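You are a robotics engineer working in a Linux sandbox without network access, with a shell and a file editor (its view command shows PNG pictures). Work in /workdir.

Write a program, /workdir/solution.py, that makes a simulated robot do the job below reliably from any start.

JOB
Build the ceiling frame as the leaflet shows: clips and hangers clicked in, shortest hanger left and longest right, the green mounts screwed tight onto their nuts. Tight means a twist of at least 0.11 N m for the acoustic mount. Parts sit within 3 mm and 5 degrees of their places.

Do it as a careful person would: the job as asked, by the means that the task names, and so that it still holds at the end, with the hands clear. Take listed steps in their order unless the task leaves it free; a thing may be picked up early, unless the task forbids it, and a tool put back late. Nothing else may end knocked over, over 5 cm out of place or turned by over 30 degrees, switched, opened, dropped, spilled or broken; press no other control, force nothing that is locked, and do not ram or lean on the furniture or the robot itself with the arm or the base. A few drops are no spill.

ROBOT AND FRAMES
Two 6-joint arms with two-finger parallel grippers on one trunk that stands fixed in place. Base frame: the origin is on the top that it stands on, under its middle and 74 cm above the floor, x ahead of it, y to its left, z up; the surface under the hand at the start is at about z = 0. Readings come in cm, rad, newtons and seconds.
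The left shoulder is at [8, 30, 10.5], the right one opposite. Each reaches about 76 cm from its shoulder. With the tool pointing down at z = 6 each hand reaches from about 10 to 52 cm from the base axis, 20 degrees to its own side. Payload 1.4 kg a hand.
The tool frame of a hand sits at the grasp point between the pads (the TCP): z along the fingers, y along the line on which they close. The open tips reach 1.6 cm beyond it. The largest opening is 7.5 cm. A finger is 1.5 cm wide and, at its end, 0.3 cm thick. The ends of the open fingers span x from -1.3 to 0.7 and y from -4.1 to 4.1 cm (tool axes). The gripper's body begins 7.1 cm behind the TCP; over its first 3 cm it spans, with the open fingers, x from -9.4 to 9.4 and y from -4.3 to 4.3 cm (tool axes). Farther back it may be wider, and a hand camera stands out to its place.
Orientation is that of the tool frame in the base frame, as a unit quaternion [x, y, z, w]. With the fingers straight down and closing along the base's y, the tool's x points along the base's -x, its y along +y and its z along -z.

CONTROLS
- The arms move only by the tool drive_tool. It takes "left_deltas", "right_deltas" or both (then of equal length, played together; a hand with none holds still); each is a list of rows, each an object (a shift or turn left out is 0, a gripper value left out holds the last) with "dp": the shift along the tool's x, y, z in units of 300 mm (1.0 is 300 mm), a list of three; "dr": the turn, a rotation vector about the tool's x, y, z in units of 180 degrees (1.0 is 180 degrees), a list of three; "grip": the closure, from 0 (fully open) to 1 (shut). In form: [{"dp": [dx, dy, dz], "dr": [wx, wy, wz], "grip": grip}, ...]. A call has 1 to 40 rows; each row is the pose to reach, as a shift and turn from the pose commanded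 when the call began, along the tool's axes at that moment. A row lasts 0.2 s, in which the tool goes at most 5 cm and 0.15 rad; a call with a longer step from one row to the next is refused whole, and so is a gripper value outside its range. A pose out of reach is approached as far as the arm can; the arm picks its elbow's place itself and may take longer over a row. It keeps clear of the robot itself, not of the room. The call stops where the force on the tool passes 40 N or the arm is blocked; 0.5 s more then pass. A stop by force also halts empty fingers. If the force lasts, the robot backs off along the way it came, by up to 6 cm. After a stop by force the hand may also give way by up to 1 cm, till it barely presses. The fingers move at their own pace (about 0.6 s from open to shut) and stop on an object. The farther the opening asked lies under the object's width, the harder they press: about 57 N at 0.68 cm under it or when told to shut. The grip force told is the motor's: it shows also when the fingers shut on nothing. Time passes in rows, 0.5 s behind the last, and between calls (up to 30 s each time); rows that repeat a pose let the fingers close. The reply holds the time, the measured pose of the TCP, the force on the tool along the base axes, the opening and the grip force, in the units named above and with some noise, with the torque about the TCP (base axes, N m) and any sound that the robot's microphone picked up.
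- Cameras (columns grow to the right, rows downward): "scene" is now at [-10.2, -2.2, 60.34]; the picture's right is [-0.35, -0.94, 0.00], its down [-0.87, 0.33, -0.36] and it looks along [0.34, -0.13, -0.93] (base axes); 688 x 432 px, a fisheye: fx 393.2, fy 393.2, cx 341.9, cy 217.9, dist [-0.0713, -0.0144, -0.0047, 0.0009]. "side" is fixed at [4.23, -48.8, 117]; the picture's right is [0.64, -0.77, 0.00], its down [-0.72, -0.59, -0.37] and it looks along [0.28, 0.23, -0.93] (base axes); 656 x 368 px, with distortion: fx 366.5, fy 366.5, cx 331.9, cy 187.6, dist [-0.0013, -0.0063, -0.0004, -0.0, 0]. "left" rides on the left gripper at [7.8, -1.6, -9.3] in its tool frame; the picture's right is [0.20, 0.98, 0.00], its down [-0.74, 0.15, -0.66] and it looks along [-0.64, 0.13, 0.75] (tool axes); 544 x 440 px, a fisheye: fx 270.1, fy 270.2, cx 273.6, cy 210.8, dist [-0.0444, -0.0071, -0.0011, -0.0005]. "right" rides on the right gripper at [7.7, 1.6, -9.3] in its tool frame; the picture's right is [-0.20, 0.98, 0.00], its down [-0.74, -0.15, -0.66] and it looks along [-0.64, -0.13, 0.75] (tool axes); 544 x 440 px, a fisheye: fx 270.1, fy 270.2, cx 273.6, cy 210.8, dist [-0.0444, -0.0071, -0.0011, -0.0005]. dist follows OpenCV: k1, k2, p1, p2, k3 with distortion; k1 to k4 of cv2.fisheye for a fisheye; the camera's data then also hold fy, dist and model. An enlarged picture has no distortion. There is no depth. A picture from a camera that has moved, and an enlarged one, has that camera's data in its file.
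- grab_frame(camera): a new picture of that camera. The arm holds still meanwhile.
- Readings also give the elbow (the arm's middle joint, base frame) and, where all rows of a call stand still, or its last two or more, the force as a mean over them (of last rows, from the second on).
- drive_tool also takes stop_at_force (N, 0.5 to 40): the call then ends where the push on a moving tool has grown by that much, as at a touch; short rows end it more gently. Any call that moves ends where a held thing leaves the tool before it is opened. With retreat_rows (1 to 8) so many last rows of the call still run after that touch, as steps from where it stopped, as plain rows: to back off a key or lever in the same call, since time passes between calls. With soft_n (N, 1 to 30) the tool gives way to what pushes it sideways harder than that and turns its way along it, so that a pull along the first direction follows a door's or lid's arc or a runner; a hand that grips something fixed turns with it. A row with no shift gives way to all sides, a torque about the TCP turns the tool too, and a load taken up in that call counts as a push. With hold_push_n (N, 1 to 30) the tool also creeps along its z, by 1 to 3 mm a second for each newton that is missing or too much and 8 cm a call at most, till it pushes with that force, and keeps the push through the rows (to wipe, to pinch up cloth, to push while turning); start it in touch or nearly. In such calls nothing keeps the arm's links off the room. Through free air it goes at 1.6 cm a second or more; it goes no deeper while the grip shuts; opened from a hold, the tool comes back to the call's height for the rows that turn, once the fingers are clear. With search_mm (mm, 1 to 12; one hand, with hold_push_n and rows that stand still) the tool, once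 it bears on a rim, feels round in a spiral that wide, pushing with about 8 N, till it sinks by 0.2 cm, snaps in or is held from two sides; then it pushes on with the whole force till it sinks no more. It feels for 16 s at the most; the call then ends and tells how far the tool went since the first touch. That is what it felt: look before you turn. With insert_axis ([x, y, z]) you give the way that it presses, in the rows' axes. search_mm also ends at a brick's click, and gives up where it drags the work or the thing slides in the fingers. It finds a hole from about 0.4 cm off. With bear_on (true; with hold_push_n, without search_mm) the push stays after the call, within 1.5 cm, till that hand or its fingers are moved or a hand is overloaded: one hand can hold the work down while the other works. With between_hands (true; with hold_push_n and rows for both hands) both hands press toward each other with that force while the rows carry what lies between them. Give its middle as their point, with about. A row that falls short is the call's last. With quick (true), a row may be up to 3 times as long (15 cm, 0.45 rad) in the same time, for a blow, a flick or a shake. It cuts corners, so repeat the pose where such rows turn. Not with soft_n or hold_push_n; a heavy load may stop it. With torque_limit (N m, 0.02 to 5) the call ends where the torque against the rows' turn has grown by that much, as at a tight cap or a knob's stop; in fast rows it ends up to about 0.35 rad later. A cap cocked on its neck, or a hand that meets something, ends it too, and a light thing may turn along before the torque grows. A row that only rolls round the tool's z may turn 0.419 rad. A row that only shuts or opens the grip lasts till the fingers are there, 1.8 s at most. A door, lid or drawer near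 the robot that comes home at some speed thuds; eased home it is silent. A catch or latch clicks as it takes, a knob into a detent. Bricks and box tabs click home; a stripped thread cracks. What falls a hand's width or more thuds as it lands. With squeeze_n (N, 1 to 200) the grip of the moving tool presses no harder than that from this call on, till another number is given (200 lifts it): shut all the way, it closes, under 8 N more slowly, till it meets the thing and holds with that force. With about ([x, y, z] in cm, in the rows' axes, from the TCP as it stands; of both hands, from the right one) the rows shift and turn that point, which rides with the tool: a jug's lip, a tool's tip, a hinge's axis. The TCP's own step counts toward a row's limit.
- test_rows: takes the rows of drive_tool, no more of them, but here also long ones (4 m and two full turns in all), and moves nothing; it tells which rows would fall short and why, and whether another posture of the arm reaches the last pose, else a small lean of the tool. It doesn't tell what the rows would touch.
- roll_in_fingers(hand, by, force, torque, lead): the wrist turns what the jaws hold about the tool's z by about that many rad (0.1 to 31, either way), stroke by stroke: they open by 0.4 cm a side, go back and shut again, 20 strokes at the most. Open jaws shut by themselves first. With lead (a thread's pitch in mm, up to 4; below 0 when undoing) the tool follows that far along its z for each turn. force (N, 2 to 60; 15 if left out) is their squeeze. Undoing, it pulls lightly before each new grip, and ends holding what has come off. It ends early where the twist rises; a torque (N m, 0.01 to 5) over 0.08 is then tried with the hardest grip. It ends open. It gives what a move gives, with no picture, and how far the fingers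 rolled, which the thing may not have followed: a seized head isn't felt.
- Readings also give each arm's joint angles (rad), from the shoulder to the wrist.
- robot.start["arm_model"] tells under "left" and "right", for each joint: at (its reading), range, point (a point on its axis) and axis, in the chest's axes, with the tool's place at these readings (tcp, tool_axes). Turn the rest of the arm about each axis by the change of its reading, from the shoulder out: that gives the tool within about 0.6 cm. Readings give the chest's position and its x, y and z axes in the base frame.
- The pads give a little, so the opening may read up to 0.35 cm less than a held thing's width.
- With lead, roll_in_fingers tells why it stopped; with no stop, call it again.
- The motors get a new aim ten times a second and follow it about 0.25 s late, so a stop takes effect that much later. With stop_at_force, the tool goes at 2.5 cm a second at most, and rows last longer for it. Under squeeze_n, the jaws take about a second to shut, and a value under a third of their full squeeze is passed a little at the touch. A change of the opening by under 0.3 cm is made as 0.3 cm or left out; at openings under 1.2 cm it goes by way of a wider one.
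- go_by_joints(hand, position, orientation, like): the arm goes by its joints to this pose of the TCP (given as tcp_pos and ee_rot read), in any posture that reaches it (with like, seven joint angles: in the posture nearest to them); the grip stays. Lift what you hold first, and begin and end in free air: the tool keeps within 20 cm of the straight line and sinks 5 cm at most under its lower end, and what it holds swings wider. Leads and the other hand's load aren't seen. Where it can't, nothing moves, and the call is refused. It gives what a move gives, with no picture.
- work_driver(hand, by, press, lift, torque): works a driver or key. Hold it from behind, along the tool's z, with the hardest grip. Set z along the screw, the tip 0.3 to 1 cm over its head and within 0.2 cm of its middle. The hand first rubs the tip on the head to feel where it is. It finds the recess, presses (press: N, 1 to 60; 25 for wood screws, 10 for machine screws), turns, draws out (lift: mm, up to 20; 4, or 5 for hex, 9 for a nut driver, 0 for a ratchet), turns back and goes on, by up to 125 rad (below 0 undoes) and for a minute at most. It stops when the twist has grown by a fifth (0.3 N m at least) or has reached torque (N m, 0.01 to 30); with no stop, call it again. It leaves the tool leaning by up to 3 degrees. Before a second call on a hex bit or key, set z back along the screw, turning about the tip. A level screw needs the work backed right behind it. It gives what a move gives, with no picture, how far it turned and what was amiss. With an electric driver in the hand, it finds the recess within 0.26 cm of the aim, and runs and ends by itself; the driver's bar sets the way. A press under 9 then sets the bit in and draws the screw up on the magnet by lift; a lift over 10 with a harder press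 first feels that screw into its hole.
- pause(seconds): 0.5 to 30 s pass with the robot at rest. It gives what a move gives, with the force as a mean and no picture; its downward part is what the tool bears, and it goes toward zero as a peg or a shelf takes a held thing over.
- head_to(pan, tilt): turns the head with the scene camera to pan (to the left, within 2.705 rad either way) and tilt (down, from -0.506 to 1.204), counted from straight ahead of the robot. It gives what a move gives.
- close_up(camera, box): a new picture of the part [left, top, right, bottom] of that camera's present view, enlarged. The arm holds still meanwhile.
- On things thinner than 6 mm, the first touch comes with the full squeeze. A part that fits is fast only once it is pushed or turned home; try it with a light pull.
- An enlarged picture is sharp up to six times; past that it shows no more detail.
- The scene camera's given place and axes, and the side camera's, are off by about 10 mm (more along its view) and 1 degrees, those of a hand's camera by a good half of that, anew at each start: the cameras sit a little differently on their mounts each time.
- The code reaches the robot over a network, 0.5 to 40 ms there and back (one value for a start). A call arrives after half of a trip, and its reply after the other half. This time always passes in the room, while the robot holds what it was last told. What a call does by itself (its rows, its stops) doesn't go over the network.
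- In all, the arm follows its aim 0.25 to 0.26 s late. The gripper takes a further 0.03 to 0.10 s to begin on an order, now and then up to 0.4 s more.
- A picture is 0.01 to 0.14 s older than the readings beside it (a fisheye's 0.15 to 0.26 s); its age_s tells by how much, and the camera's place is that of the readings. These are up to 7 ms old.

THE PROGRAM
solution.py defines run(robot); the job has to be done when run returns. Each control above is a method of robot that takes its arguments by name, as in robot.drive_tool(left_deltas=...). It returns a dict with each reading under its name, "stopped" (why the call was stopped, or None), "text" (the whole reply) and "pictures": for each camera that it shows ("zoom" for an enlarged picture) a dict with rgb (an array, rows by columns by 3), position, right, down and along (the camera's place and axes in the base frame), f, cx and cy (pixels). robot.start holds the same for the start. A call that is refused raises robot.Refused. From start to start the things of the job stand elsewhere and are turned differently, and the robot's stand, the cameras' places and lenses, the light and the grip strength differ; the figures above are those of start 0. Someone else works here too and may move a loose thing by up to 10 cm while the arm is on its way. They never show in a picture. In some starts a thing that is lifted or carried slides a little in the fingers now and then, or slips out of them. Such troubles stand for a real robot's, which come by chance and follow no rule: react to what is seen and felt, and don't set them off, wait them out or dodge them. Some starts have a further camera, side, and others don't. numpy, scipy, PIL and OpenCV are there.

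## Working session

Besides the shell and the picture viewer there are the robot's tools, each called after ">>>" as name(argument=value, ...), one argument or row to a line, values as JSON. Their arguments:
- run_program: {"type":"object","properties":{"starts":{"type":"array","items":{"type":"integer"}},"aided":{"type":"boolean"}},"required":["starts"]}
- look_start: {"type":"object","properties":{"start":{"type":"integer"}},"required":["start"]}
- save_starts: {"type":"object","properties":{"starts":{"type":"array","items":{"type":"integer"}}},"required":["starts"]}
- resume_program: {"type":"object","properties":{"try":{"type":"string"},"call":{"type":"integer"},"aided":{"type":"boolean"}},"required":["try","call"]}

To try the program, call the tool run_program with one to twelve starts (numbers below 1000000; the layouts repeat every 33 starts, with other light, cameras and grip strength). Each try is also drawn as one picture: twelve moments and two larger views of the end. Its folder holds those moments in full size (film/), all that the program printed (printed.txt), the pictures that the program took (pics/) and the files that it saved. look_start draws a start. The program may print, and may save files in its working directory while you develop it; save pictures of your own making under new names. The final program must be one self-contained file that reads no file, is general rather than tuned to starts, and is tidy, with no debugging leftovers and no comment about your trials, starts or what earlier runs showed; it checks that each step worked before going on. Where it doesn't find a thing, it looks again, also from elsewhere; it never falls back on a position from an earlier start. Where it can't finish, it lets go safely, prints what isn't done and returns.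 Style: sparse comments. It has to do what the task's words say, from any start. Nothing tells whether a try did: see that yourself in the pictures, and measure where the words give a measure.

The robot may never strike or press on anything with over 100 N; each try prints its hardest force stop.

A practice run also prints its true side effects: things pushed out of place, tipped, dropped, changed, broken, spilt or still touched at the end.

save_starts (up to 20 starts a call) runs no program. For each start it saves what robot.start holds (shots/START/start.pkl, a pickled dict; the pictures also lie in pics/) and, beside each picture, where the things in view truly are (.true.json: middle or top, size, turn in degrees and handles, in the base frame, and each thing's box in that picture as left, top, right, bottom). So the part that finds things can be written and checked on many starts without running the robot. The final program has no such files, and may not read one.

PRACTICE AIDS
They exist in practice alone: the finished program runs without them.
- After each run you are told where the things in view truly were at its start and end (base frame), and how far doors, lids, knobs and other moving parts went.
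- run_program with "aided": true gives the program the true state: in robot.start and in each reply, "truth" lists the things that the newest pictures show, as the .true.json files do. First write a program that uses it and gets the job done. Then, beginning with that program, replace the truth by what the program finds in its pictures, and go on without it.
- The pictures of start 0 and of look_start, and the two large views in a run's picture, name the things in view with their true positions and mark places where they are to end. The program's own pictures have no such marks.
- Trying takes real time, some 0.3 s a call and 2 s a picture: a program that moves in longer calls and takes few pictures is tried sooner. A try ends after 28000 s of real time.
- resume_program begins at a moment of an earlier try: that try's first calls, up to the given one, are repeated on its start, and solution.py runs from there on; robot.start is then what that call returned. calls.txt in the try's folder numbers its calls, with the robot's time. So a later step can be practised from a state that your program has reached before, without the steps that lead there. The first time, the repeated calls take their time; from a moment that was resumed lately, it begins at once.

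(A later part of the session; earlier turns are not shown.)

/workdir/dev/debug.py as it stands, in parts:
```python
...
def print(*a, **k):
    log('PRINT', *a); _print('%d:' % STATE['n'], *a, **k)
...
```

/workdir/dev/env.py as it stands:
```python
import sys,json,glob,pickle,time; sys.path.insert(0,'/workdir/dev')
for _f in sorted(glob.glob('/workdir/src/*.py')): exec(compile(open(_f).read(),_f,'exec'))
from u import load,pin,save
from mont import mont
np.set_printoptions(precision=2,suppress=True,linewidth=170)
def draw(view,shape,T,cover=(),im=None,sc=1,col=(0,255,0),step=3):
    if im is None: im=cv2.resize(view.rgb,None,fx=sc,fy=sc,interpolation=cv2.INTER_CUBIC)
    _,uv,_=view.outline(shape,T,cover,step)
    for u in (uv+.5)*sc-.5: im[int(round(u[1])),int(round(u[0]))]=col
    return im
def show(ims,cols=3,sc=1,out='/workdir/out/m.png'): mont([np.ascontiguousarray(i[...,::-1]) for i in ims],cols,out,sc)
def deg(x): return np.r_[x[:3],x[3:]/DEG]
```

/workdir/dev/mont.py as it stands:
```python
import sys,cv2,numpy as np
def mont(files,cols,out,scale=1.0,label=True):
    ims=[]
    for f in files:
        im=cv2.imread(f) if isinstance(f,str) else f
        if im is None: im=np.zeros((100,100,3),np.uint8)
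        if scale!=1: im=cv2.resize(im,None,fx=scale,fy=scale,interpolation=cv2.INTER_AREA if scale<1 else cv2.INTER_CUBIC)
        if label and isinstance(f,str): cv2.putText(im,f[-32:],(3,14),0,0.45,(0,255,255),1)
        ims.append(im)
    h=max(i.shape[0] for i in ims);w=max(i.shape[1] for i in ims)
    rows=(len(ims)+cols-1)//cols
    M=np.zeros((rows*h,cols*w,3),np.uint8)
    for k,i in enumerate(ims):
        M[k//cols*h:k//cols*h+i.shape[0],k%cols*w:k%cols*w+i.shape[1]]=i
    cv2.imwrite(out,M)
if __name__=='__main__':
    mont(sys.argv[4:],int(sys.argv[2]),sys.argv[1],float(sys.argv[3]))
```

>>> run_program(
  starts=[41,29,19,11],
)

```text
start 41: the program ran to its end; ended at 289 s after 221 calls; force stops 0; side effects: none; picture: runs/035_start41/film.png
truly, at the start (base frame, cm): long channel middle [33.1, -0.8, 0.9], turned -2.0 degrees; long channel middle [25.0, -8.6, 0.9], turned 178.0 degrees; short channel middle [29.9, 46.7, 0.9], turned 3.0 degrees; short channel middle [33.0, 54.5, 0.9], turned 0.0 degrees; short channel middle [35.6, 62.3, 0.9], turned 0.0 degrees; saddle clip middle [3.7, -12.0, 1.6], turned 140.0 degrees; saddle clip middle [23.5, -21.1, 1.6], turned 131.0 degrees; saddle clip middle [34.6, -22.7, 1.6], turned -13.0 degrees; saddle clip middle [23.2, -32.6, 1.6], turned 111.0 degrees; saddle clip middle [46.2, -11.0, 1.6], turned -27.0 degrees; saddle clip middle [45.6, -27.9, 1.6], turned -44.0 degrees; short hanger middle [34.3, 78.4, 1.3], turned -147.0 degrees; medium hanger middle [50.5, 69.6, 1.3], turned -11.0 degrees; long hanger middle [15.3, 75.2, 1.0], turned -23.0 degrees; acoustic mount middle [46.9, 46.3, 1.5], turned -7.0 degrees; acoustic mount middle [62.5, 50.8, 1.5], turned 33.0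 degrees
truly, at the end (base frame, cm): long channel middle [33.1, -0.8, 0.9], turned -2.0 degrees; long channel middle [25.0, -8.6, 0.9], turned 178.0 degrees; short channel middle [29.9, 46.7, 0.9], turned 3.0 degrees; short channel middle [33.0, 54.5, 0.9], turned 0.0 degrees; short channel middle [35.6, 62.3, 0.9], turned 0.0 degrees; saddle clip middle [3.7, -12.0, 1.6], turned 140.0 degrees; saddle clip middle [23.5, -21.1, 1.6], turned 131.0 degrees; saddle clip middle [34.6, -22.7, 1.6], turned -13.0 degrees; saddle clip middle [23.2, -32.6, 1.6], turned 111.0 degrees; saddle clip middle [46.2, -11.0, 1.6], turned -27.0 degrees; saddle clip middle [45.6, -27.9, 1.6], turned -44.0 degrees; short hanger middle [34.3, 78.4, 1.3], turned -147.0 degrees; medium hanger middle [50.5, 69.6, 1.3], turned -11.0 degrees; long hanger middle [15.3, 75.2, 1.0], turned -23.0 degrees; acoustic mount middle [46.9, 46.3, 1.5], turned -7.0 degrees; acoustic mount middle [62.5, 50.8, 1.5], turned 33.0 degrees
221: missing ['clip'] clock 288.1 calls 221
221: mmo(46,48) mmo(52,54) mmo(61,53) mha(49,72) lch(32,1) lha(14,78) lch(24,-7) ccl(23,-19) ccl(46,-9) ccl(34,-21) ccl(45,-26) ccl(23,-31) sch(34,64) sha(33,81) sch(32,57) sch(29,49)
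real 512 s, cpu 110 s

start 29: the program ran to its end; ended at 265 s after 221 calls; force stops 0; side effects: none; picture: runs/035_start29/film.png
truly, at the start (base frame, cm): long channel middle [31.5, -15.5, 0.9], turned 0.0 degrees; long channel middle [40.9, -23.4, 0.9], turned 0.0 degrees; short channel middle [25.1, 31.5, 0.9], turned 4.0 degrees; short channel middle [24.8, 40.7, 0.9], turned 0.0 degrees; short channel middle [28.0, 47.5, 0.9], turned -1.0 degrees; saddle clip middle [20.0, -26.2, 1.6], turned 93.0 degrees; saddle clip middle [18.8, -43.2, 1.6], turned 95.0 degrees; saddle clip middle [31.3, -34.9, 1.6], turned -13.0 degrees; saddle clip middle [25.5, -46.4, 1.6], turned -73.0 degrees; saddle clip middle [44.3, -34.7, 1.6], turned 122.0 degrees; saddle clip middle [40.5, -47.0, 1.6], turned 7.0 degrees; short hanger middle [33.4, 62.2, 1.3], turned 27.0 degrees; medium hanger middle [46.6, 45.9, 1.3], turned 133.0 degrees; long hanger middle [3.7, 54.9, 1.0], turned -94.0 degrees; acoustic mount middle [53.6, 35.9, 1.5], turned 88.0 degrees; acoustic mount middle [60.7, 37.6, 1.5], turned -28.0 degrees
truly, at the end (base frame, cm): long channel middle [31.5, -15.5, 0.9], turned 0.0 degrees; long channel middle [40.9, -23.4, 0.9], turned 0.0 degrees; short channel middle [25.1, 31.5, 0.9], turned 4.0 degrees; short channel middle [24.8, 40.7, 0.9], turned 0.0 degrees; short channel middle [28.0, 47.5, 0.9], turned -1.0 degrees; saddle clip middle [20.0, -26.2, 1.6], turned 93.0 degrees; saddle clip middle [18.8, -43.2, 1.6], turned 95.0 degrees; saddle clip middle [31.3, -34.9, 1.6], turned -13.0 degrees; saddle clip middle [34.1, -44.0, 1.6], turned -74.0 degrees; saddle clip middle [44.3, -34.7, 1.6], turned 122.0 degrees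; saddle clip middle [40.5, -47.0, 1.6], turned 7.0 degrees; short hanger middle [33.4, 62.2, 1.3], turned 27.0 degrees; medium hanger middle [46.6, 45.9, 1.3], turned 133.0 degrees; long hanger middle [3.7, 54.9, 1.0], turned -94.0 degrees; acoustic mount middle [53.6, 35.9, 1.5], turned 88.0 degrees; acoustic mount middle [60.7, 37.6, 1.5], turned -28.0 degrees
221: missing ['clip'] clock 264.3 calls 221
221: lch(31,-15) sch(26,32) mmo(54,36) mha(47,47) mmo(57,47) mmo(61,38) lha(4,56) ccl(31,-35) ccl(19,-26) lch(41,-23) ccl(40,-47) ccl(44,-34) lha(48,1) sch(29,48) sch(26,41) ccl(26,-46)
real 508 s, cpu 114 s

start 19: the program ran to its end; ended at 235 s after 163 calls; force stops 0; side effects: none; picture: runs/035_start19/film.png
truly, at the start (base frame, cm): long channel middle [32.6, -49.2, 0.9], turned -3.0 degrees; long channel middle [38.0, -58.2, 0.9], turned -2.0 degrees; short channel middle [21.2, -4.8, 0.9], turned 166.0 degrees; short channel middle [33.0, 4.5, 0.9], turned 0.0 degrees; short channel middle [18.0, 11.6, 0.9], turned 4.0 degrees; saddle clip middle [3.9, -56.1, 1.6], turned -84.0 degrees; saddle clip middle [13.0, -77.2, 1.6], turned 152.0 degrees; saddle clip middle [27.0, -68.9, 1.6], turned -122.0 degrees; saddle clip middle [32.8, -79.0, 1.6], turned -22.0 degrees; saddle clip middle [52.6, -65.7, 1.6], turned -101.0 degrees; saddle clip middle [43.5, -78.4, 1.6], turned -8.0 degrees; short hanger middle [33.6, 17.8, 1.3], turned -90.0 degrees; medium hanger middle [53.4, 17.7, 1.3], turned 123.0 degrees; long hanger middle [19.1, 27.0, 1.0], turned 70.0 degrees; acoustic mount middle [45.1, -6.4, 1.5], turned -138.0 degrees; acoustic mount middle [59.1, 8.5, 1.5], turned 55.0 degrees
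truly, at the end (base frame, cm): long channel middle [32.6, -49.2, 0.9], turned -3.0 degrees; long channel middle [38.0, -58.2, 0.9], turned -2.0 degrees; short channel middle [21.2, -4.8, 0.9], turned 166.0 degrees; short channel middle [33.0, 4.5, 0.9], turned 0.0 degrees; short channel middle [18.0, 11.6, 0.9], turned 4.0 degrees; saddle clip middle [3.9, -56.1, 1.6], turned -84.0 degrees; saddle clip middle [13.0, -77.2, 1.6], turned 152.0 degrees; saddle clip middle [27.0, -68.9, 1.6], turned -122.0 degrees; saddle clip middle [32.8, -79.0, 1.6], turned -22.0 degrees; saddle clip middle [52.6, -65.7, 1.6], turned -101.0 degrees; saddle clip middle [43.5, -78.4, 1.6], turned -8.0 degrees; short hanger middle [33.6, 17.8, 1.3], turned -90.0 degrees; medium hanger middle [53.4, 17.7, 1.3], turned 123.0 degrees; long hanger middle [19.1, 27.0, 1.0], turned 70.0 degrees; acoustic mount middle [45.1, -6.4, 1.5], turned -138.0 degrees; acoustic mount middle [59.1, 8.5, 1.5], turned 55.0 degrees
163: missing [] clock 235.1 calls 163
163: sch(21,-4) mmo(45,-6) ccl(53,-65) sch(33,5) sch(18,12) sha(34,18) mmo(59,9) mmo(66,6) mha(54,18) lha(19,27) ccl(12,-77) ccl(4,-56) ccl(27,-69) ccl(33,-79) lch(38,-58) ccl(44,-79) lch(33,-49)
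real 412 s, cpu 94 s

start 11: the program ran to its end; ended at 219 s after 160 calls; force stops 0; side effects: none; picture: runs/035_start11/film.png
truly, at the start (base frame, cm): long channel middle [27.4, -24.9, 0.9], turned -6.0 degrees; long channel middle [35.5, -35.9, 0.9], turned 2.0 degrees; short channel middle [34.3, 21.2, 0.9], turned 9.0 degrees; short channel middle [29.7, 29.8, 0.9], turned 2.0 degrees; short channel middle [28.6, 37.1, 0.9], turned 0.0 degrees; saddle clip middle [14.4, -45.7, 1.6], turned -60.0 degrees; saddle clip middle [4.9, -48.1, 1.6], turned 102.0 degrees; saddle clip middle [32.1, -45.5, 1.6], turned -31.0 degrees; saddle clip middle [29.0, -54.7, 1.6], turned -84.0 degrees; saddle clip middle [42.0, -44.6, 1.6], turned 87.0 degrees; saddle clip middle [37.3, -55.7, 1.6], turned -22.0 degrees; short hanger middle [30.4, 48.4, 1.3], turned 153.0 degrees; medium hanger middle [41.0, 46.5, 1.3], turned -171.0 degrees; long hanger middle [14.4, 47.1, 1.0], turned 21.0 degrees; acoustic mount middle [49.7, 23.9, 1.5], turned 87.0 degrees; acoustic mount middle [59.4, 29.3, 1.5], turned -120.0 degrees
truly, at the end (base frame, cm): long channel middle [27.4, -24.9, 0.9], turned -6.0 degrees; long channel middle [35.5, -35.9, 0.9], turned 2.0 degrees; short channel middle [34.3, 21.2, 0.9], turned 9.0 degrees; short channel middle [29.7, 29.8, 0.9], turned 2.0 degrees; short channel middle [28.6, 37.1, 0.9], turned 0.0 degrees; saddle clip middle [14.4, -45.7, 1.6], turned -60.0 degrees; saddle clip middle [4.9, -48.1, 1.6], turned 102.0 degrees; saddle clip middle [32.1, -45.5, 1.6], turned -31.0 degrees; saddle clip middle [29.0, -54.7, 1.6], turned -84.0 degrees; saddle clip middle [42.0, -44.6, 1.6], turned 87.0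 degrees; saddle clip middle [37.3, -55.7, 1.6], turned -22.0 degrees; short hanger middle [30.4, 48.4, 1.3], turned 153.0 degrees; medium hanger middle [41.0, 46.5, 1.3], turned -171.0 degrees; acoustic mount middle [49.7, 23.9, 1.5], turned 87.0 degrees; acoustic mount middle [59.4, 29.3, 1.5], turned -120.0 degrees; acoustic mount middle [48.1, 33.8, 1.5], turned 50.0 degrees
160: missing [] clock 219.1 calls 160
160: lch(26,-25) sch(33,21) mmo(48,24) mmo(58,29) mha(40,47) sch(28,30) mmo(47,34) lch(34,-36) ccl(3,-48) ccl(41,-45) ccl(35,-56) ccl(30,-46) lha(46,-17) lha(13,48) sch(28,37) ccl(27,-55) ccl(12,-46)
real 381 s, cpu 78 s
```

```bash
cd /workdir && for s in 29 11; do echo == $s; grep -n "hanger" runs/035_start$s/log.txt | awk '{print}' | cut -c1-150 | head -60; done; cat dev/fits.py
```

```text
== 29
19:  14   12.2  fit scene pic 14 medium hanger s 0.63 n 248 p 33 sur 2.1 [ 0.1  -0.44 -0.12 -0.18  0.33 -0.03]
20:  14   12.2  fit scene pic 14 short hanger s 0.47 n 230 p 6 sur 1.3 [ 0.02 -0.34 -0.1  -0.17  0.25  0.03]
21:  14   12.2  fit scene pic 14 long hanger s 0.45 n 255 p 10 sur 4.9 [ 0.3  -0.23 -0.14  2.24 -3.6   0.08]
22:  14   12.2  fit scene pic 14 short hanger s 0.47 n 230 p 6 sur 1.4 [ 0.02 -0.38 -0.1  -1.16  0.3   0.03]
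23:  14   12.2  fit scene pic 14 medium hanger s 0.63 n 248 p 33 sur 2.1 [ 0.1  -0.47 -0.11 -1.15  0.4  -0.04]
24:  14   12.2  fit scene pic 14 long hanger s 0.44 n 255 p 10 sur 4.6 [ 0.24 -0.2  -0.14  1.43 -3.41  0.06]
25:  14   12.2  fit scene pic 14 long hanger s 0.41 n 250 p 11 sur 0.9 [ 0.05 -0.27 -0.04 -1.13 -0.29 -0.3 ]
26:  14   12.2  fit scene pic 14 short hanger s 0.47 n 231 p 6 sur 3.9 [ 0.08 -0.75  0.01 -7.47  0.45 -0.13]
27:  14   12.2  fit scene pic 14 medium hanger s 0.63 n 249 p 34 sur 4.2 [ 0.15 -0.84  0.01 -7.5   0.51 -0.21]
80:  24   31.6  fit scene pic 24 short hanger s 0.29 n 297 p -5 sur 2.4 [-0.13  0.12  0.19  1.1   1.74 -0.56]
81:  24   31.6  fit scene pic 24 medium hanger s 0.34 n 311 p 4 sur 2.8 [-0.19  0.12  0.23  1.3   2.08 -0.44]
82:  24   31.6  fit scene pic 24 long hanger s 0.54 n 317 p 30 sur 1.2 [0.   0.1  0.3  0.71 0.45 0.2 ]
83:  24   31.6  fit scene pic 24 medium hanger s 0.34 n 311 p 4 sur 2.8 [-0.21  0.11  0.26  0.6   2.05 -0.45]
84:  24   31.6  fit scene pic 24 short hanger s 0.30 n 300 p -4 sur 2.4 [-0.15  0.11  0.22  0.38  1.73 -0.57]
85:  24   31.6  fit scene pic 24 long hanger s 0.54 n 317 p 30 sur 1.2 [-0.01  0.09  0.31  0.01  0.44  0.2 ]
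89:  29   37.2  fit scene pic 29 long hanger s 0.18 n 245 p 2 sur 2.4 [ 0.22 -0.01 -0.5  -0.15 -1.08  0.16]
90:  29   37.2  fit scene pic 29 short hanger s 0.17 n 227 p -1 sur 2.0 [ 0.02  0.14  0.12  3.76 -0.16  0.27]
91:  29   37.2  fit scene pic 29 medium hanger s 0.20 n 226 p 2 sur 2.4 [ 0.15  0.21 -0.37  3.63 -0.62  0.35]
92:  29   37.2  fit scene pic 29 medium hanger s 0.20 n 224 p 2 sur 1.0 [ 0.08 -0.13 -0.11 -0.77 -0.68 -0.01]
93:  29   37.2  fit scene pic 29 short hanger s 0.18 n 204 p -1 sur 0.8 [ 0.06 -0.14 -0.14 -0.74 -0.33  0.05]
94:  29   37.2  fit scene pic 29 long hanger s 0.19 n 245 p 3 sur 2.9 [ 0.16 -0.35 -0.22 -4.36 -1.48  0.15]
95:  29   37.2  fit scene pic 29 short hanger s 0.15 n 231 p -7 sur 2.2 [-0.01 -0.1   0.04 -0.8   0.21 -1.05]
96:  29   37.2  fit scene pic 29 medium hanger s 0.20 n 224 p 2 sur 2.0 [ 0.11 -0.2  -0.47 -1.81 -0.77 -0.01]
97:  29   37.2  fit scene pic 29 long hanger s 0.18 n 259 p 1 sur 3.1 [ 0.11 -0.45 -0.2  -6.01 -0.74 -0.16]
99:  31   37.2  fit scene pic 31 long hanger s 0.18 n 246 p 1 sur 2.0 [ 0.18 -0.03 -0.52 -0.53 -0.54  0.09]
100:  31   37.2  fit scene pic 31 short hanger s 0.17 n 227 p -2 sur 2.0 [ 0.02  0.13  0.12  3.6  -0.09  0.28]
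101:  31   37.2  fit scene pic 31 medium hanger s 0.19 n 245 p 1 sur 1.8 [ 0.02  0.12  0.12  3.4  -0.07  0.36]
102:  31   37.2  fit scene pic 31 medium hanger s 0.19 n 224 p 2 sur 0.9 [ 0.07 -0.14 -0.12 -0.83 -0.51  0.07]
103:  31   37.2  fit scene pic 31 short hanger s 0.18 n 205 p -2 sur 0.7 [ 0.05 -0.14 -0.14 -0.78 -0.23  0.04]
104:  31   37.2  fit scene pic 31 long hanger s 0.19 n 245 p 3 sur 2.9 [ 0.16 -0.35 -0.2  -4.38 -1.52 -0.03]
105:  31   37.2  fit scene pic 31 short hanger s 0.14 n 230 p -7 sur 2.2 [-0.02 -0.1   0.03 -0.83  0.27 -1.  ]
106:  31   37.2  fit scene pic 31 medium hanger s 0.19 n 224 p 2 sur 2.0 [ 0.11 -0.19 -0.47 -1.69 -0.86  0.06]
107:  31   37.2  fit scene pic 31 long hanger s 0.09 n 249 p -18 sur 1.6 [ 0.08  0.04 -0.29  1.04 -0.92 -0.02]
109:  33   37.2  fit scene pic 33 long hanger s 0.20 n 247 p 4 sur 2.5 [ 0.25  0.01 -0.48  0.05 -1.47  0.05]
110:  33   37.2  fit scene pic 33 short hanger s 0.19 n 206 p -1 sur 2.3 [ 0.12  0.21 -0.4   3.65 -0.28  0.41]
111:  33   37.2  fit scene pic 33 medium hanger s 0.21 n 224 p 2 sur 2.2 [ 0.13  0.21 -0.39  3.49 -0.33  0.4 ]
112:  33   37.2  fit scene pic 33 medium hanger s 0.21 n 223 p 2 sur 0.8 [ 0.06 -0.14 -0.13 -0.94 -0.37  0.04]
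113:  33   37.2  fit scene pic 33 short hanger s 0.19 n 206 p -1 sur 0.8 [ 0.07 -0.13 -0.13 -0.66 -0.49  0.01]
114:  33   37.2  fit scene pic 33 long hanger s 0.20 n 245 p 3 sur 3.1 [ 0.18 -0.34 -0.2  -4.26 -1.73  0.02]
115:  33   37.2  fit scene pic 33 short hanger s 0.19 n 204 p -1 sur 1.9 [ 0.09 -0.2  -0.49 -1.69 -0.57  0.01]
116:  33   37.2  fit scene pic 33 medium hanger s 0.21 n 224 p 2 sur 2.0 [ 0.1  -0.2  -0.48 -1.91 -0.55  0.03]
117:  33   37.2  fit scene pic 33 long hanger s 0.20 n 245 p 3 sur 3.9 [ 0.2  -0.44 -0.58 -5.28 -1.82 -0.01]
121:  39   50.1  fit scene pic 39 medium hanger s 0.11 n 274 p -10 sur 1.5 [-0.02  0.03  0.12  0.31  0.32  0.72]
122:  39   50.1  fit scene pic 39 short hanger s 0.12 n 269 p -8 sur 1.1 [ 0.02 -0.    0.1  -0.23 -0.05  0.51]
123:  39   50.1  fit scene pic 39 long hanger s 0.14 n 263 p -3 sur 2.3 [ 0.01  0.19  0.25  3.31 -0.17  0.74]
130:  46   54.7  fit scene pic 46 long hanger s 0.17 n 166 p 0 sur 1.2 [ 0.01 -0.33  0.02 -2.37 -0.04 -0.12]
131:  46   54.7  fit scene pic 46 short hanger s 0.18 n 192 p -2 sur 0.9 [-0.02 -0.21 -0.18 -0.69  0.07 -0.28]
132:  46   54.7  fit scene pic 46 medium hanger s 0.19 n 206 p -0 sur 1.2 [-0.03 -0.26 -0.18 -1.42  0.15 -0.58]
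133:  47   54.7  fit scene pic 47 long hanger s 0.22 n 253 p 3 sur 3.6 [-0.01  0.46 -0.02  2.93 -0.31 -1.65]
134:  47   54.7  fit scene pic 47 short hanger s 0.18 n 237 p -1 sur 3.2 [-0.06  0.15 -0.1  -2.02  0.82 -1.72]
135:  47   54.7  fit scene pic 47 medium hanger s 0.21 n 255 p 2 sur 3.2 [-0.06  0.15 -0.1  -1.88  0.72 -1.75]
141:  53   61.4  fit scene pic 53 short hanger s 0.29 n 234 p 1 sur 2.4 [ 0.03  0.35 -0.07  1.99 -0.58 -1.18]
142:  53   61.4  fit scene pic 53 medium hanger s 0.32 n 253 p 9 sur 2.4 [ 0.02  0.36 -0.07  1.95 -0.59 -1.17]
143:  53   61.4  fit scene pic 53 long hanger s 0.30 n 270 p 10 sur 4.0 [ 0.09  0.6   0.11  6.04 -1.79 -0.78]
160:  73  102.0  fit left pic 73 long hanger s 0.57 n 319 p 42 sur 1.4 [-0.12 -0.43 -0.21 -0.2   1.06 -0.62]
161:  73  102.0  fit left pic 73 short hanger s 0.41 n 271 p 8 sur 1.1 [-0.2  -0.47 -0.07 -1.04  0.8  -0.65]
162:  73  102.0  fit left pic 73 medium hanger s 0.45 n 289 p 19 sur 0.9 [-0.16 -0.48 -0.06 -1.35  0.11 -0.68]
168:  79  108.6  fit left pic 79 medium hanger s 0.62 n 365 p 51 sur 1.1 [-0.    0.09  0.47 -0.9   0.51 -0.14]
169:  79  108.6  fit left pic 79 short hanger s 0.50 n 341 p 13 sur 1.0 [-0.06  0.1   0.48 -0.97  0.44 -0.14]
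170:  79  108.6  fit left pic 79 long hanger s 0.47 n 362 p 19 sur 2.5 [ 0.15  0.12  0.42 -0.3  -1.95 -0.19]
== 11
28:  18   20.0  fit scene pic 18 medium hanger s 0.50 n 254 p 13 sur 1.2 [ 0.15  0.04 -0.2  -0.19 -0.15 -0.01]
29:  18   20.0  fit scene pic 18 short hanger s 0.42 n 240 p -0 sur 1.0 [ 0.11  0.07 -0.17  0.08  0.01  0.02]
30:  18   20.0  fit scene pic 18 long hanger s 0.38 n 276 p -10 sur 6.2 [ 0.51  0.03 -0.19  0.24 -4.9  -0.2 ]
31:  18   20.0  fit scene pic 18 short hanger s 0.42 n 240 p -0 sur 1.1 [ 0.1  -0.01 -0.21 -0.67  0.02  0.01]
32:  18   20.0  fit scene pic 18 medium hanger s 0.49 n 254 p 12 sur 1.4 [ 0.14 -0.04 -0.24 -0.95 -0.14 -0.01]
33:  18   20.0  fit scene pic 18 long hanger s 0.36 n 285 p -5 sur 5.3 [ 0.29  0.04 -0.12 -0.31 -4.09 -0.51]
38:  21   20.0  fit scene pic 21 long hanger s 0.09 n 273 p -20 sur 0.9 [ 0.02 -0.11  0.11  0.24 -0.39 -0.18]
39:  21   20.0  fit scene pic 21 short hanger s 0.11 n 244 p -14 sur 2.5 [-0.15 -0.14  0.24 -2.19  1.51 -0.7 ]
40:  21   20.0  fit scene pic 21 medium hanger s 0.11 n 278 p -18 sur 3.3 [-0.09 -0.95  0.33 -4.22  1.15 -0.85]
47:  31   34.7  fit scene pic 31 long hanger s 0.17 n 323 p -2 sur 4.1 [ 0.18 -0.8   0.22 -2.89 -2.65 -0.39]
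48:  31   34.7  fit scene pic 31 short hanger s 0.14 n 283 p -11 sur 2.3 [ 0.01 -0.68  0.28 -1.07  0.15 -0.48]
49:  31   34.7  fit scene pic 31 medium hanger s 0.16 n 300 p -6 sur 2.2 [ 0.01 -0.7   0.29 -1.22 -0.12 -0.27]
55:  37   39.8  fit scene pic 37 long hanger s 0.26 n 267 p 13 sur 0.7 [ 0.01 -0.12 -0.17 -0.85  0.02 -0.14]
56:  37   39.8  fit scene pic 37 short hanger s 0.13 n 265 p -3 sur 2.2 [ 0.02 -0.11 -0.63 -1.69  0.2  -0.27]
57:  37   39.8  fit scene pic 37 medium hanger s 0.16 n 264 p 0 sur 2.0 [-0.11 -0.63  0.2  -2.61  0.26 -0.24]
59:  39   39.8  fit scene pic 39 short hanger s 0.14 n 112 p -18 sur 1.2 [-0.02  0.02 -0.25 -0.99  0.38  0.  ]
60:  39   39.8  fit scene pic 39 medium hanger s 0.11 n 138 p -23 sur 0.9 [-0.05 -0.16 -0.23 -0.41  0.22  0.01]
61:  39   39.8  fit scene pic 39 long hanger s 0.17 n 134 p -19 sur 1.3 [-0.01 -0.16 -0.28 -1.91  0.38 -0.02]
64:  44   46.8  fit scene pic 44 long hanger s 0.30 n 324 p 18 sur 1.5 [-0.02  0.46  0.12  1.97 -0.12 -0.27]
65:  44   46.8  fit scene pic 44 short hanger s 0.25 n 283 p 6 sur 1.9 [-0.02  0.16 -0.01 -2.47  0.52 -0.31]
66:  44   46.8  fit scene pic 44 medium hanger s 0.27 n 303 p 12 sur 1.9 [-0.    0.15  0.   -2.66  0.35 -0.29]
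67:  44   46.8  fit scene pic 44 medium hanger s 0.28 n 301 p 12 sur 1.6 [ 0.03  0.49  0.05  2.43 -0.24 -0.27]
68:  44   46.8  fit scene pic 44 short hanger s 0.25 n 282 p 6 sur 1.7 [-0.    0.52  0.03  2.76  0.15 -0.27]
69:  44   46.8  fit scene pic 44 long hanger s 0.30 n 324 p 17 sur 3.6 [ 0.01  0.79  0.18  7.32 -0.36  0.18]
71:  50   55.6  fit scene pic 50 medium hanger s 0.26 n 227 p 6 sur 3.3 [-0.02 -0.87  0.07  1.79  0.47  0.43]
72:  50   55.6  fit scene pic 50 short hanger s 0.23 n 205 p 1 sur 2.9 [ 0.07 -0.85  0.03  0.78 -0.2   0.6 ]
73:  50   55.6  fit scene pic 50 long hanger s 0.25 n 249 p 13 sur 3.6 [ 0.11  0.82  0.37  6.88 -0.18 -0.13]
90:  66   90.2  fit left pic 66 medium hanger s 0.51 n 358 p 28 sur 1.7 [ 0.17 -0.55  0.21 -0.2  -0.42 -0.97]
91:  66   90.2  fit left pic 66 short hanger s 0.42 n 330 p 4 sur 1.7 [ 0.19 -0.55  0.21 -0.12 -0.39 -0.93]
92:  66   90.2  fit left pic 66 long hanger s 0.30 n 368 p -5 sur 4.0 [ 0.6  -0.53  0.18 -0.1  -3.32 -0.94]
120:  90  141.1  fit right pic 90 long hanger s 0.34 n 335 p 36 sur 1.9 [ 0.35 -0.71 -0.12 -2.45 -0.06 -0.33]
121:  90  141.1  fit right pic 90 short hanger s 0.29 n 287 p 16 sur 4.7 [-0.05 -2.86  0.47  0.13 -0.35  0.19]
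122:  90  141.1  fit right pic 90 medium hanger s 0.28 n 320 p 19 sur 1.5 [ 0.13 -0.75 -0.05 -4.13  0.4  -0.36]
140: 104  160.4  fit left pic 104 short hanger s 0.49 n 62 p 11 sur 0.8 [ 0.17  0.1  -0.03 -0.69 -0.29 -0.03]
141: 104  160.4  fit left pic 104 medium hanger s 0.48 n 41 p 14 sur 4.4 [-0.37  0.36 -1.89  0.15  0.77  0.09]
142: 104  160.4  fit left pic 104 long hanger s 0.19 n 105 p -10 sur 1.0 [ 0.15  0.21  0.13  0.97 -0.72  0.08]
143: 104  160.4  fit left pic 104 short hanger s 0.29 n 68 p 3 sur 1.7 [ 0.03  0.24 -0.09  1.51  0.98  0.12]
144: 104  160.4  fit left pic 104 medium hanger s 0.24 n 55 p -1 sur 3.3 [ 0.02  0.29 -1.39  0.6   1.54  0.  ]
145: 104  160.4  fit left pic 104 long hanger s 0.16 n 100 p -10 sur 0.8 [ 0.1  -0.02  0.03  0.04 -1.71  0.13]
146: 104  160.4  fit left pic 104 medium hanger s 0.27 n 82 p -5 sur 0.7 [ 0.12  0.07  0.12 -0.41  0.13 -0.12]
147: 104  160.4  fit left pic 104 short hanger s 0.49 n 62 p 11 sur 0.7 [ 0.17  0.06  0.1  -0.28 -0.29 -0.06]
148: 104  160.4  fit left pic 104 long hanger s 0.19 n 105 p -10 sur 1.1 [ 0.14  0.16  0.26  1.32 -0.8   0.01]
149: 104  160.4  fit left pic 104 medium hanger s 0.24 n 55 p -1 sur 3.5 [-0.03  0.32 -1.48  0.63  1.44 -0.03]
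150: 104  160.4  fit left pic 104 short hanger s 0.28 n 68 p 2 sur 1.6 [-0.02  0.27 -0.17  1.41  0.92  0.05]
151: 104  160.4  fit left pic 104 long hanger s 0.17 n 99 p -10 sur 1.0 [ 0.07  0.03 -0.04  0.15 -1.93  0.08]
152: 105  160.4  fit left pic 105 long hanger s 0.42 n 208 p 13 sur 2.7 [-0.08  0.44 -0.18  1.76  1.54  0.78]
153: 105  160.4  fit left pic 105 short hanger s 0.37 n 183 p -1 sur 1.8 [-0.22 -0.39  0.02 -0.42  0.92 -1.12]
154: 105  160.4  fit left pic 105 medium hanger s 0.36 n 203 p 5 sur 1.7 [ 0.05 -0.35  0.03 -0.44  0.34  0.16]
155: 105  160.4  fit left pic 105 long hanger s 0.47 n 216 p 15 sur 1.5 [ 0.12 -0.13 -0.05 -1.33 -0.85  0.52]
156: 105  160.4  fit left pic 105 short hanger s 0.39 n 188 p 1 sur 1.1 [-0.11 -0.12  0.04 -0.94  0.54  0.59]
157: 105  160.4  fit left pic 105 medium hanger s 0.40 n 204 p 2 sur 1.4 [-0.09 -0.11  0.03 -0.89  0.75  0.64]
158: 105  160.4  fit left pic 105 medium hanger s 0.37 n 199 p 1 sur 1.8 [-0.41 -0.35 -0.16 -0.46  1.68 -1.05]
159: 105  160.4  fit left pic 105 short hanger s 0.35 n 181 p 2 sur 1.9 [-0.15 -0.39 -0.2  -0.04  1.49  0.05]
160: 105  160.4  fit left pic 105 long hanger s 0.41 n 185 p 15 sur 2.8 [-0.29  0.34 -0.37  1.46  2.65  0.88]
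161: 105  160.4  fit left pic 105 short hanger s 0.37 n 182 p -0 sur 2.2 [-0.52 -0.39 -0.17 -0.36  2.78 -1.1 ]
162: 105  160.4  fit left pic 105 medium hanger s 0.36 n 200 p 5 sur 2.0 [-0.25 -0.35 -0.17 -0.26  2.22  0.1 ]
163: 105  160.4  fit left pic 105 long hanger s 0.42 n 186 p 14 sur 3.7 [-0.42  0.36 -0.36  1.5   3.65  1.47]
180: 114  170.3  fit left pic 114 long hanger s 0.36 n 375 p 3 sur 1.1 [ 0.1  -0.08  0.1  -0.88 -0.82  0.35]
181: 114  170.3  fit left pic 114 short hanger s 0.31 n 334 p -8 sur 2.2 [-0.13 -0.07  0.15 -0.55  1.93  0.29]
182: 114  170.3  fit left pic 114 medium hanger s 0.32 n 364 p -4 sur 1.3 [-0.25 -0.08  0.22 -0.29  0.92  0.21]
exec(open('/workdir/dev/env.py').read())
d=sys.argv[1]; F=pickle.load(open(d+'/fits.pkl','rb')); sc=float(sys.argv[2]); ims=[]
def picfile(n):
    import os
    if os.path.exists(d+'/p%d.jpg'%n): return d+'/p%d.jpg'%n
    calls=[int(l.split()[0]) for l in open(d+'/calls.txt') if 'close_up' in l]
    return sorted(glob.glob(d+'/pics/*zoom.png'))[calls.index(n)]
for a in sys.argv[3:]:
    n=int(a.split(':')[0]); im=cv2.imread(picfile(n))[...,::-1].copy(); im=np.clip((im/255.)**.75*255,0,255).astype('u1'); best={}
    for f in F:
        if f[0]==n and (':' not in a or a.split(':')[1] in f[1]) and f[2]>=best.get(f[1],(0,0,-1))[2]: best[f[1]]=f
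    im=cv2.resize(im,None,fx=sc,fy=sc,interpolation=cv2.INTER_AREA if sc<1 else cv2.INTER_CUBIC)
    for i,f in enumerate(best.values()):
        col=[(0,255,0),(255,0,255),(0,255,255),(255,0,0)][i%4]; u=((f[3].astype(float)+.5)*sc).astype(int); im[u[:,1].clip(0,len(im)-1),u[:,0].clip(0,len(im)-1)]=col
        cv2.putText(im,'%s %.2f'%(f[1],f[2]),(3,30+14*i),0,.45,col,1)
    cv2.putText(im,str(n),(3,14),0,.45,(255,255,0),1); ims.append(im)
show(ims,min(len(ims),max(1,1650//ims[0].shape[1])))
```

View /workdir/runs/035_start29/film.png

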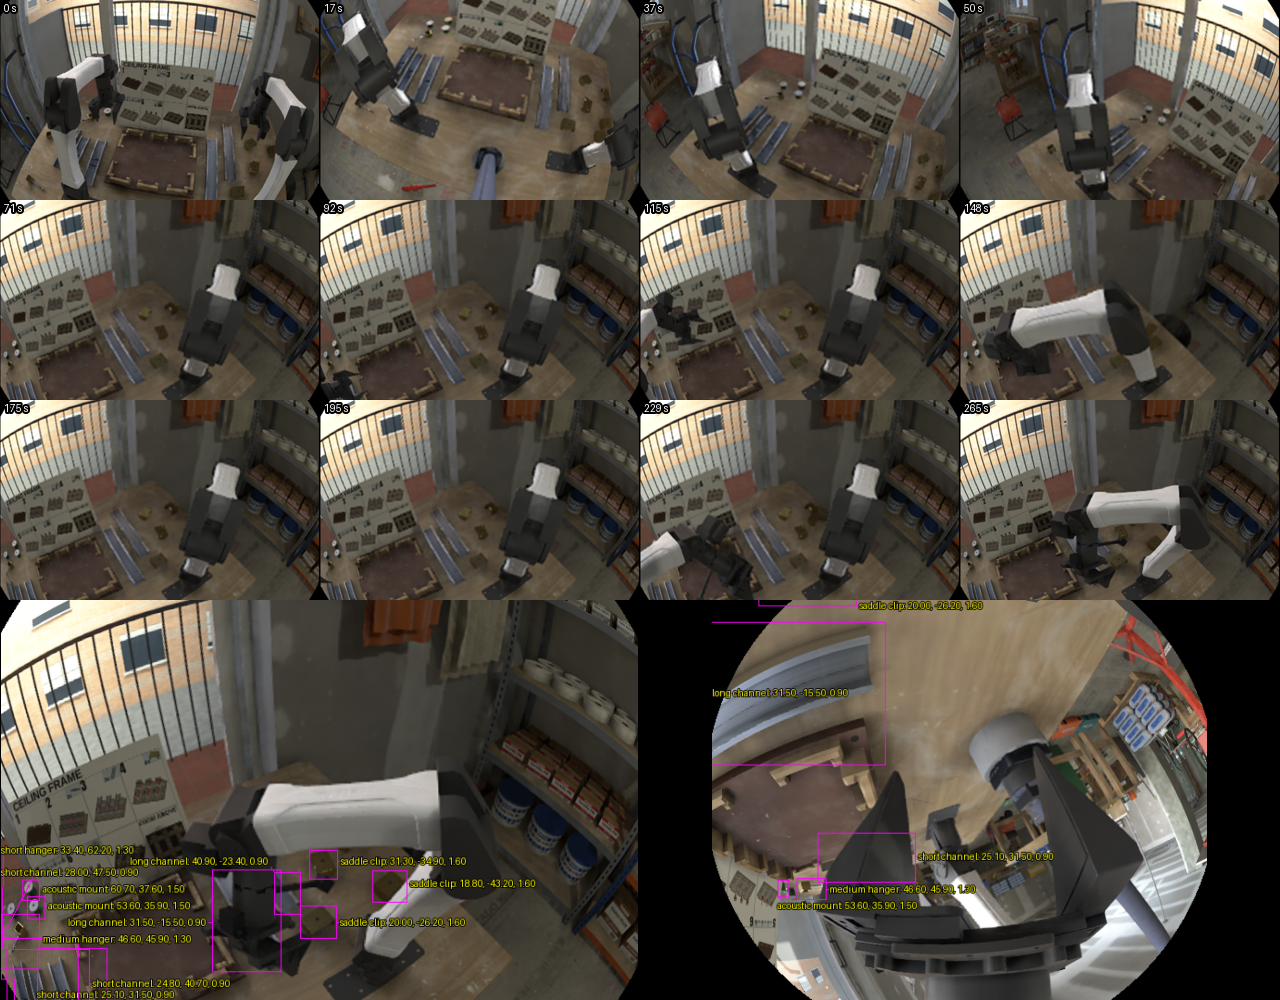

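```bash
cd /workdir && cat dev/env.py; grep -E "^ *[0-9]+ +[0-9.]+ (>|KNOWN)" runs/035_start29/log.txt | cut -c1-60 | tr '\n' ';' | cut -c1-1500; echo; ls runs/035_start29/p*.jpg | sed 's/.*\/p//;s/.jpg//' | sort -n | tr '\n' ' '; echo; grep -E "fit right" runs/035_start29/log.txt | awk '{print $6,$7,$8,$9,$10}' | tr '\n' ';' | cut -c1-3000
```

```text
import sys,json,glob,pickle,time; sys.path.insert(0,'/workdir/dev')
for _f in sorted(glob.glob('/workdir/src/*.py')): exec(compile(open(_f).read(),_f,'exec'))
from u import load,pin,save
from mont import mont
np.set_printoptions(precision=2,suppress=True,linewidth=170)
def draw(view,shape,T,cover=(),im=None,sc=1,col=(0,255,0),step=3):
    if im is None: im=cv2.resize(view.rgb,None,fx=sc,fy=sc,interpolation=cv2.INTER_CUBIC)
    _,uv,_=view.outline(shape,T,cover,step)
    for u in (uv+.5)*sc-.5: im[int(round(u[1])),int(round(u[0]))]=col
    return im
def show(ims,cols=3,sc=1,out='/workdir/out/m.png'): mont([np.ascontiguousarray(i[...,::-1]) for i in ims],cols,out,sc)
def deg(x): return np.r_[x[:3],x[3:]/DEG]
   0    0.0 > find_jig;   6    6.3 > survey;   6    6.3 > search_by_head  ;  59   70.7 > confirm; 106  156.7 > search_by_hand ; 119  165.2 > confirm; 132  171.5 > confirm; 143  184.5 > confirm; 151  195.1 > confirm; 162  204.9 > confirm; 167  214.5 > confirm; 172  219.7 > confirm; 180  228.2 > confirm; 189  238.5 > confirm; 199  242.5 > confirm; 216  252.5 > confirm; 221  264.3 > confirm; 221  264.3 KNOWN lch(31,-15) sch(26,32) mmo(54,36) mha(47,4;

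4 6 10 11 12 13 14 15 16 17 18 19 21 22 23 24 25 27 28 29 30 31 32 33 35 36 38 39 40 42 43 44 45 46 47 49 50 51 52 53 54 56 58 59 61 62 64 65 67 69 71 73 75 76 77 79 81 83 86 87 89 90 92 94 96 98 99 101 102 104 106 109 110 111 112 113 114 115 116 117 118 119 121 122 123 124 125 126 127 128 129 130 131 132 134 136 137 138 139 140 141 142 143 146 147 148 149 150 151 153 155 156 157 158 159 160 161 162 165 166 167 169 171 172 175 176 177 178 179 180 183 184 185 186 187 188 189 191 192 193 194 195 196 197 198 199 202 203 204 205 206 207 208 209 210 211 212 213 214 215 216 218 219 220 221 
86 other4 s 0.42 n;87 frame s 0.62 n;89 other4 s 0.48 n;90 frame s 0.65 n;92 frame s 0.59 n;94 frame s 0.57 n;96 frame s 0.58 n;98 long channel s 0.80;98 short channel s 0.50;98 short channel s 0.50;99 clip s 0.62 n;101 clip s 0.56 n;102 long channel s 0.73;102 short channel s 0.45;102 short channel s 0.49;104 clip s 0.66 n;106 clip s 0.70 n;166 clip s 0.59 n;166 clip s 0.29 n;167 clip s 0.35 n;169 clip s 0.73 n;172 clip s 0.25 n;172 clip s 0.34 n;172 clip s 0.29 n;184 clip s 0.25 n;185 clip s 0.20 n;186 clip s 0.21 n;187 clip s 0.08 n;188 clip s 0.14 n;189 clip s 0.10 n;192 clip s 0.28 n;193 clip s 0.20 n;194 clip s 0.23 n;195 clip s 0.14 n;196 clip s 0.30 n;197 clip s 0.13 n;198 clip s 0.30 n;199 clip s 0.24 n;203 clip s 0.29 n;204 clip s 0.26 n;204 clip s 0.31 n;204 clip s 0.24 n;204 clip s 0.26 n;205 clip s 0.37 n;205 clip s 0.33 n;205 clip s 0.26 n;205 clip s 0.22 n;206 clip s 0.12 n;207 clip s 0.26 n;207 clip s 0.36 n;207 clip s 0.32 n;207 clip s 0.23 n;208 clip s 0.26 n;208 clip s 0.31 n;208 clip s 0.22 n;208 clip s 0.14 n;209 clip s 0.08 n;210 clip s 0.26 n;210 clip s 0.36 n;210 clip s 0.31 n;210 clip s 0.22 n;211 clip s 0.29 n;211 clip s 0.24 n;211 clip s 0.15 n;211 clip s 0.11 n;212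 clip s 0.26 n;212 clip s 0.32 n;212 clip s 0.23 n;212 clip s 0.16 n;213 clip s 0.36 n;213 clip s 0.31 n;213 clip s 0.21 n;213 clip s 0.17 n;214 clip s 0.13 n;214 clip s 0.12 n;214 clip s 0.21 n;214 clip s 0.17 n;215 clip s 0.16 n;215 clip s 0.27 n;216 clip s 0.13 n;219 clip s 0.21 n;219 clip s 0.12 n;220 clip s 0.54 n;221 clip s 0.21 n;221 clip s 0.12 n;
```

```bash
cd /workdir && python3 dev/fits.py runs/035_start29 0.75 165 166 167 171 172 175 183 191 202 && ls runs/035_start29/pics | head -3; python3 -c "
import cv2;print(cv2.imread('runs/035_start29/p165.jpg').shape)"
```

```text
000_left.json
000_left.png
000_right.json
(544, 544, 3)
```

View /workdir/out/m.png

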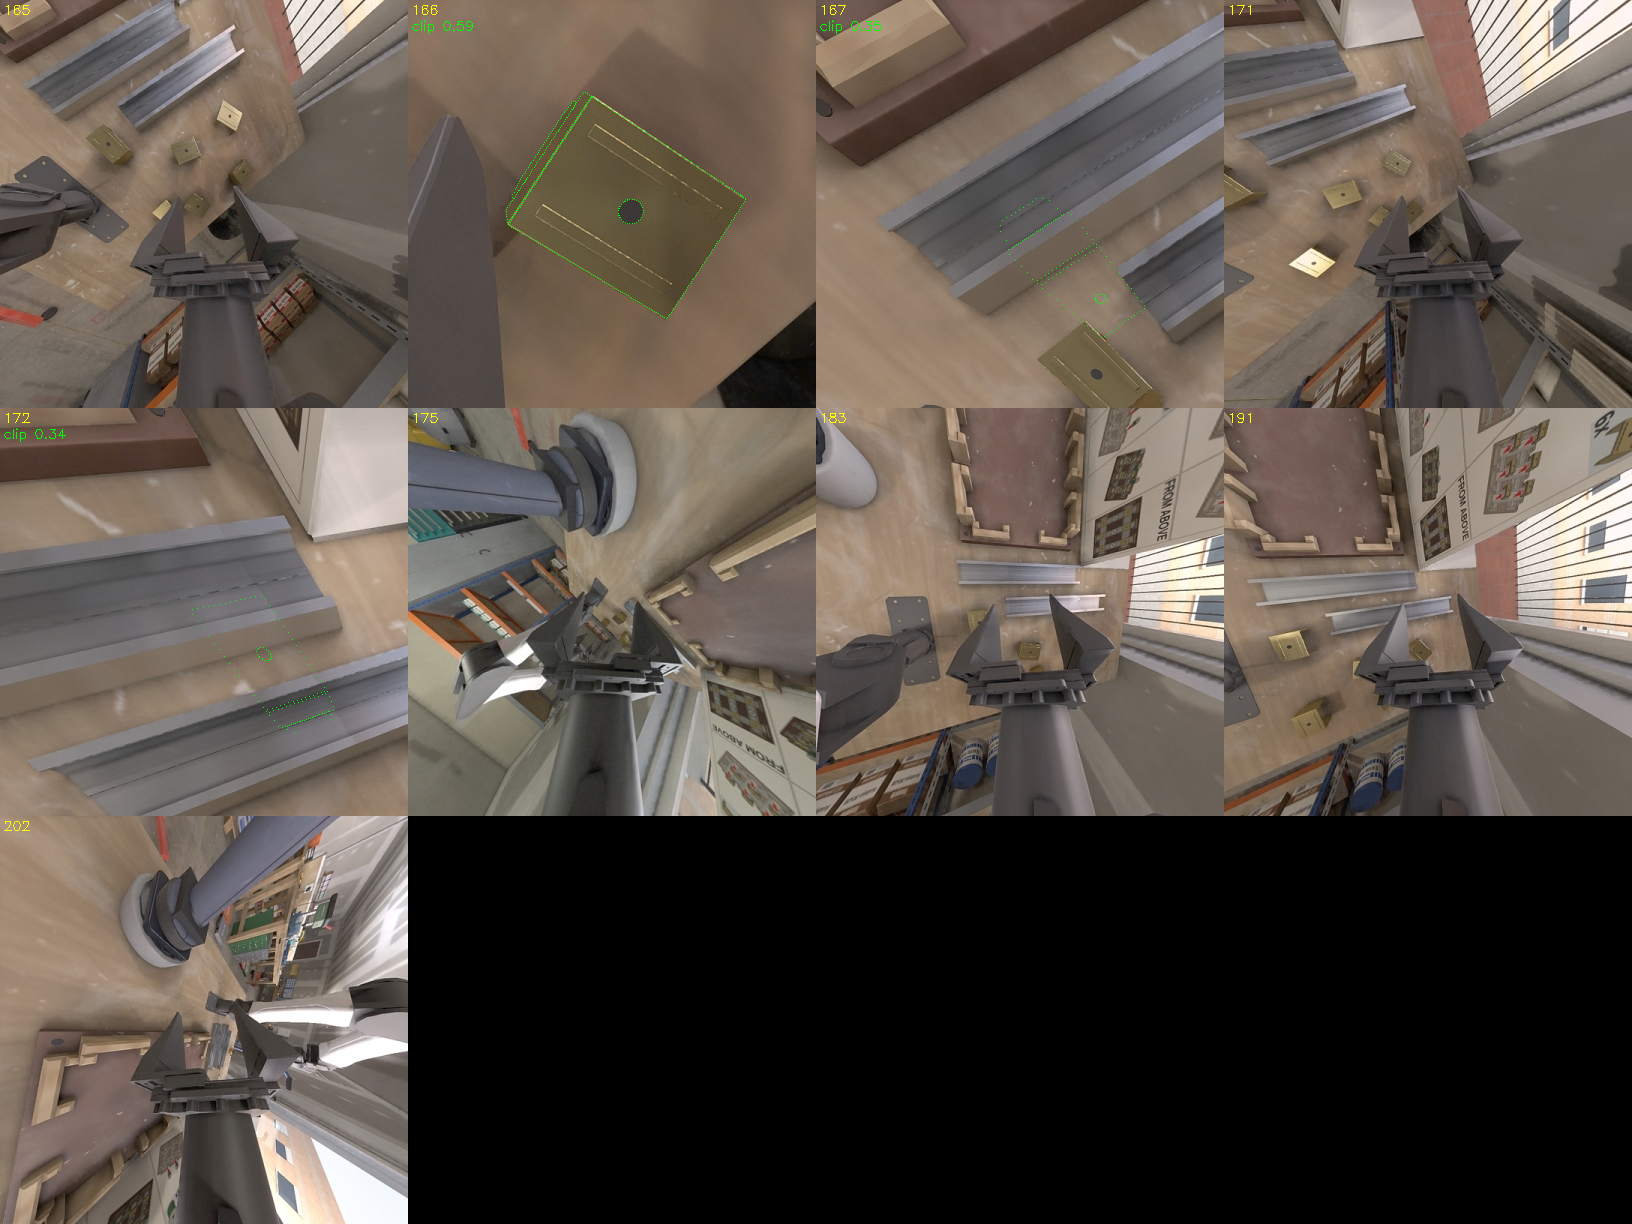

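```bash
cd /workdir && python3 dev/fits.py runs/035_start11 0.6 44:long 66:medium 90:long 105:long 114:long && cp out/m.png out/a.png && grep -E "fit (left|right) pic [0-9]+ long hanger" runs/035_start29/log.txt | awk '$10>0.3{print $6,$10,$14}' | tr '\n' ';' && python3 dev/fits.py runs/035_start29 0.6 24:long 53:long 73:long 79:medium 83:long && python3 -c "
import cv2,numpy as np
a=cv2.imread('out/a.png');b=cv2.imread('out/m.png');w=max(a.shape[1],b.shape[1])
cv2.imwrite('out/m.png',np.vstack([np.pad(i,((0,0),(0,w-i.shape[1]),(0,0))) for i in (a,b)]))"
```

```text
73 0.57 42;79 0.47 19;83 0.32 33;
```

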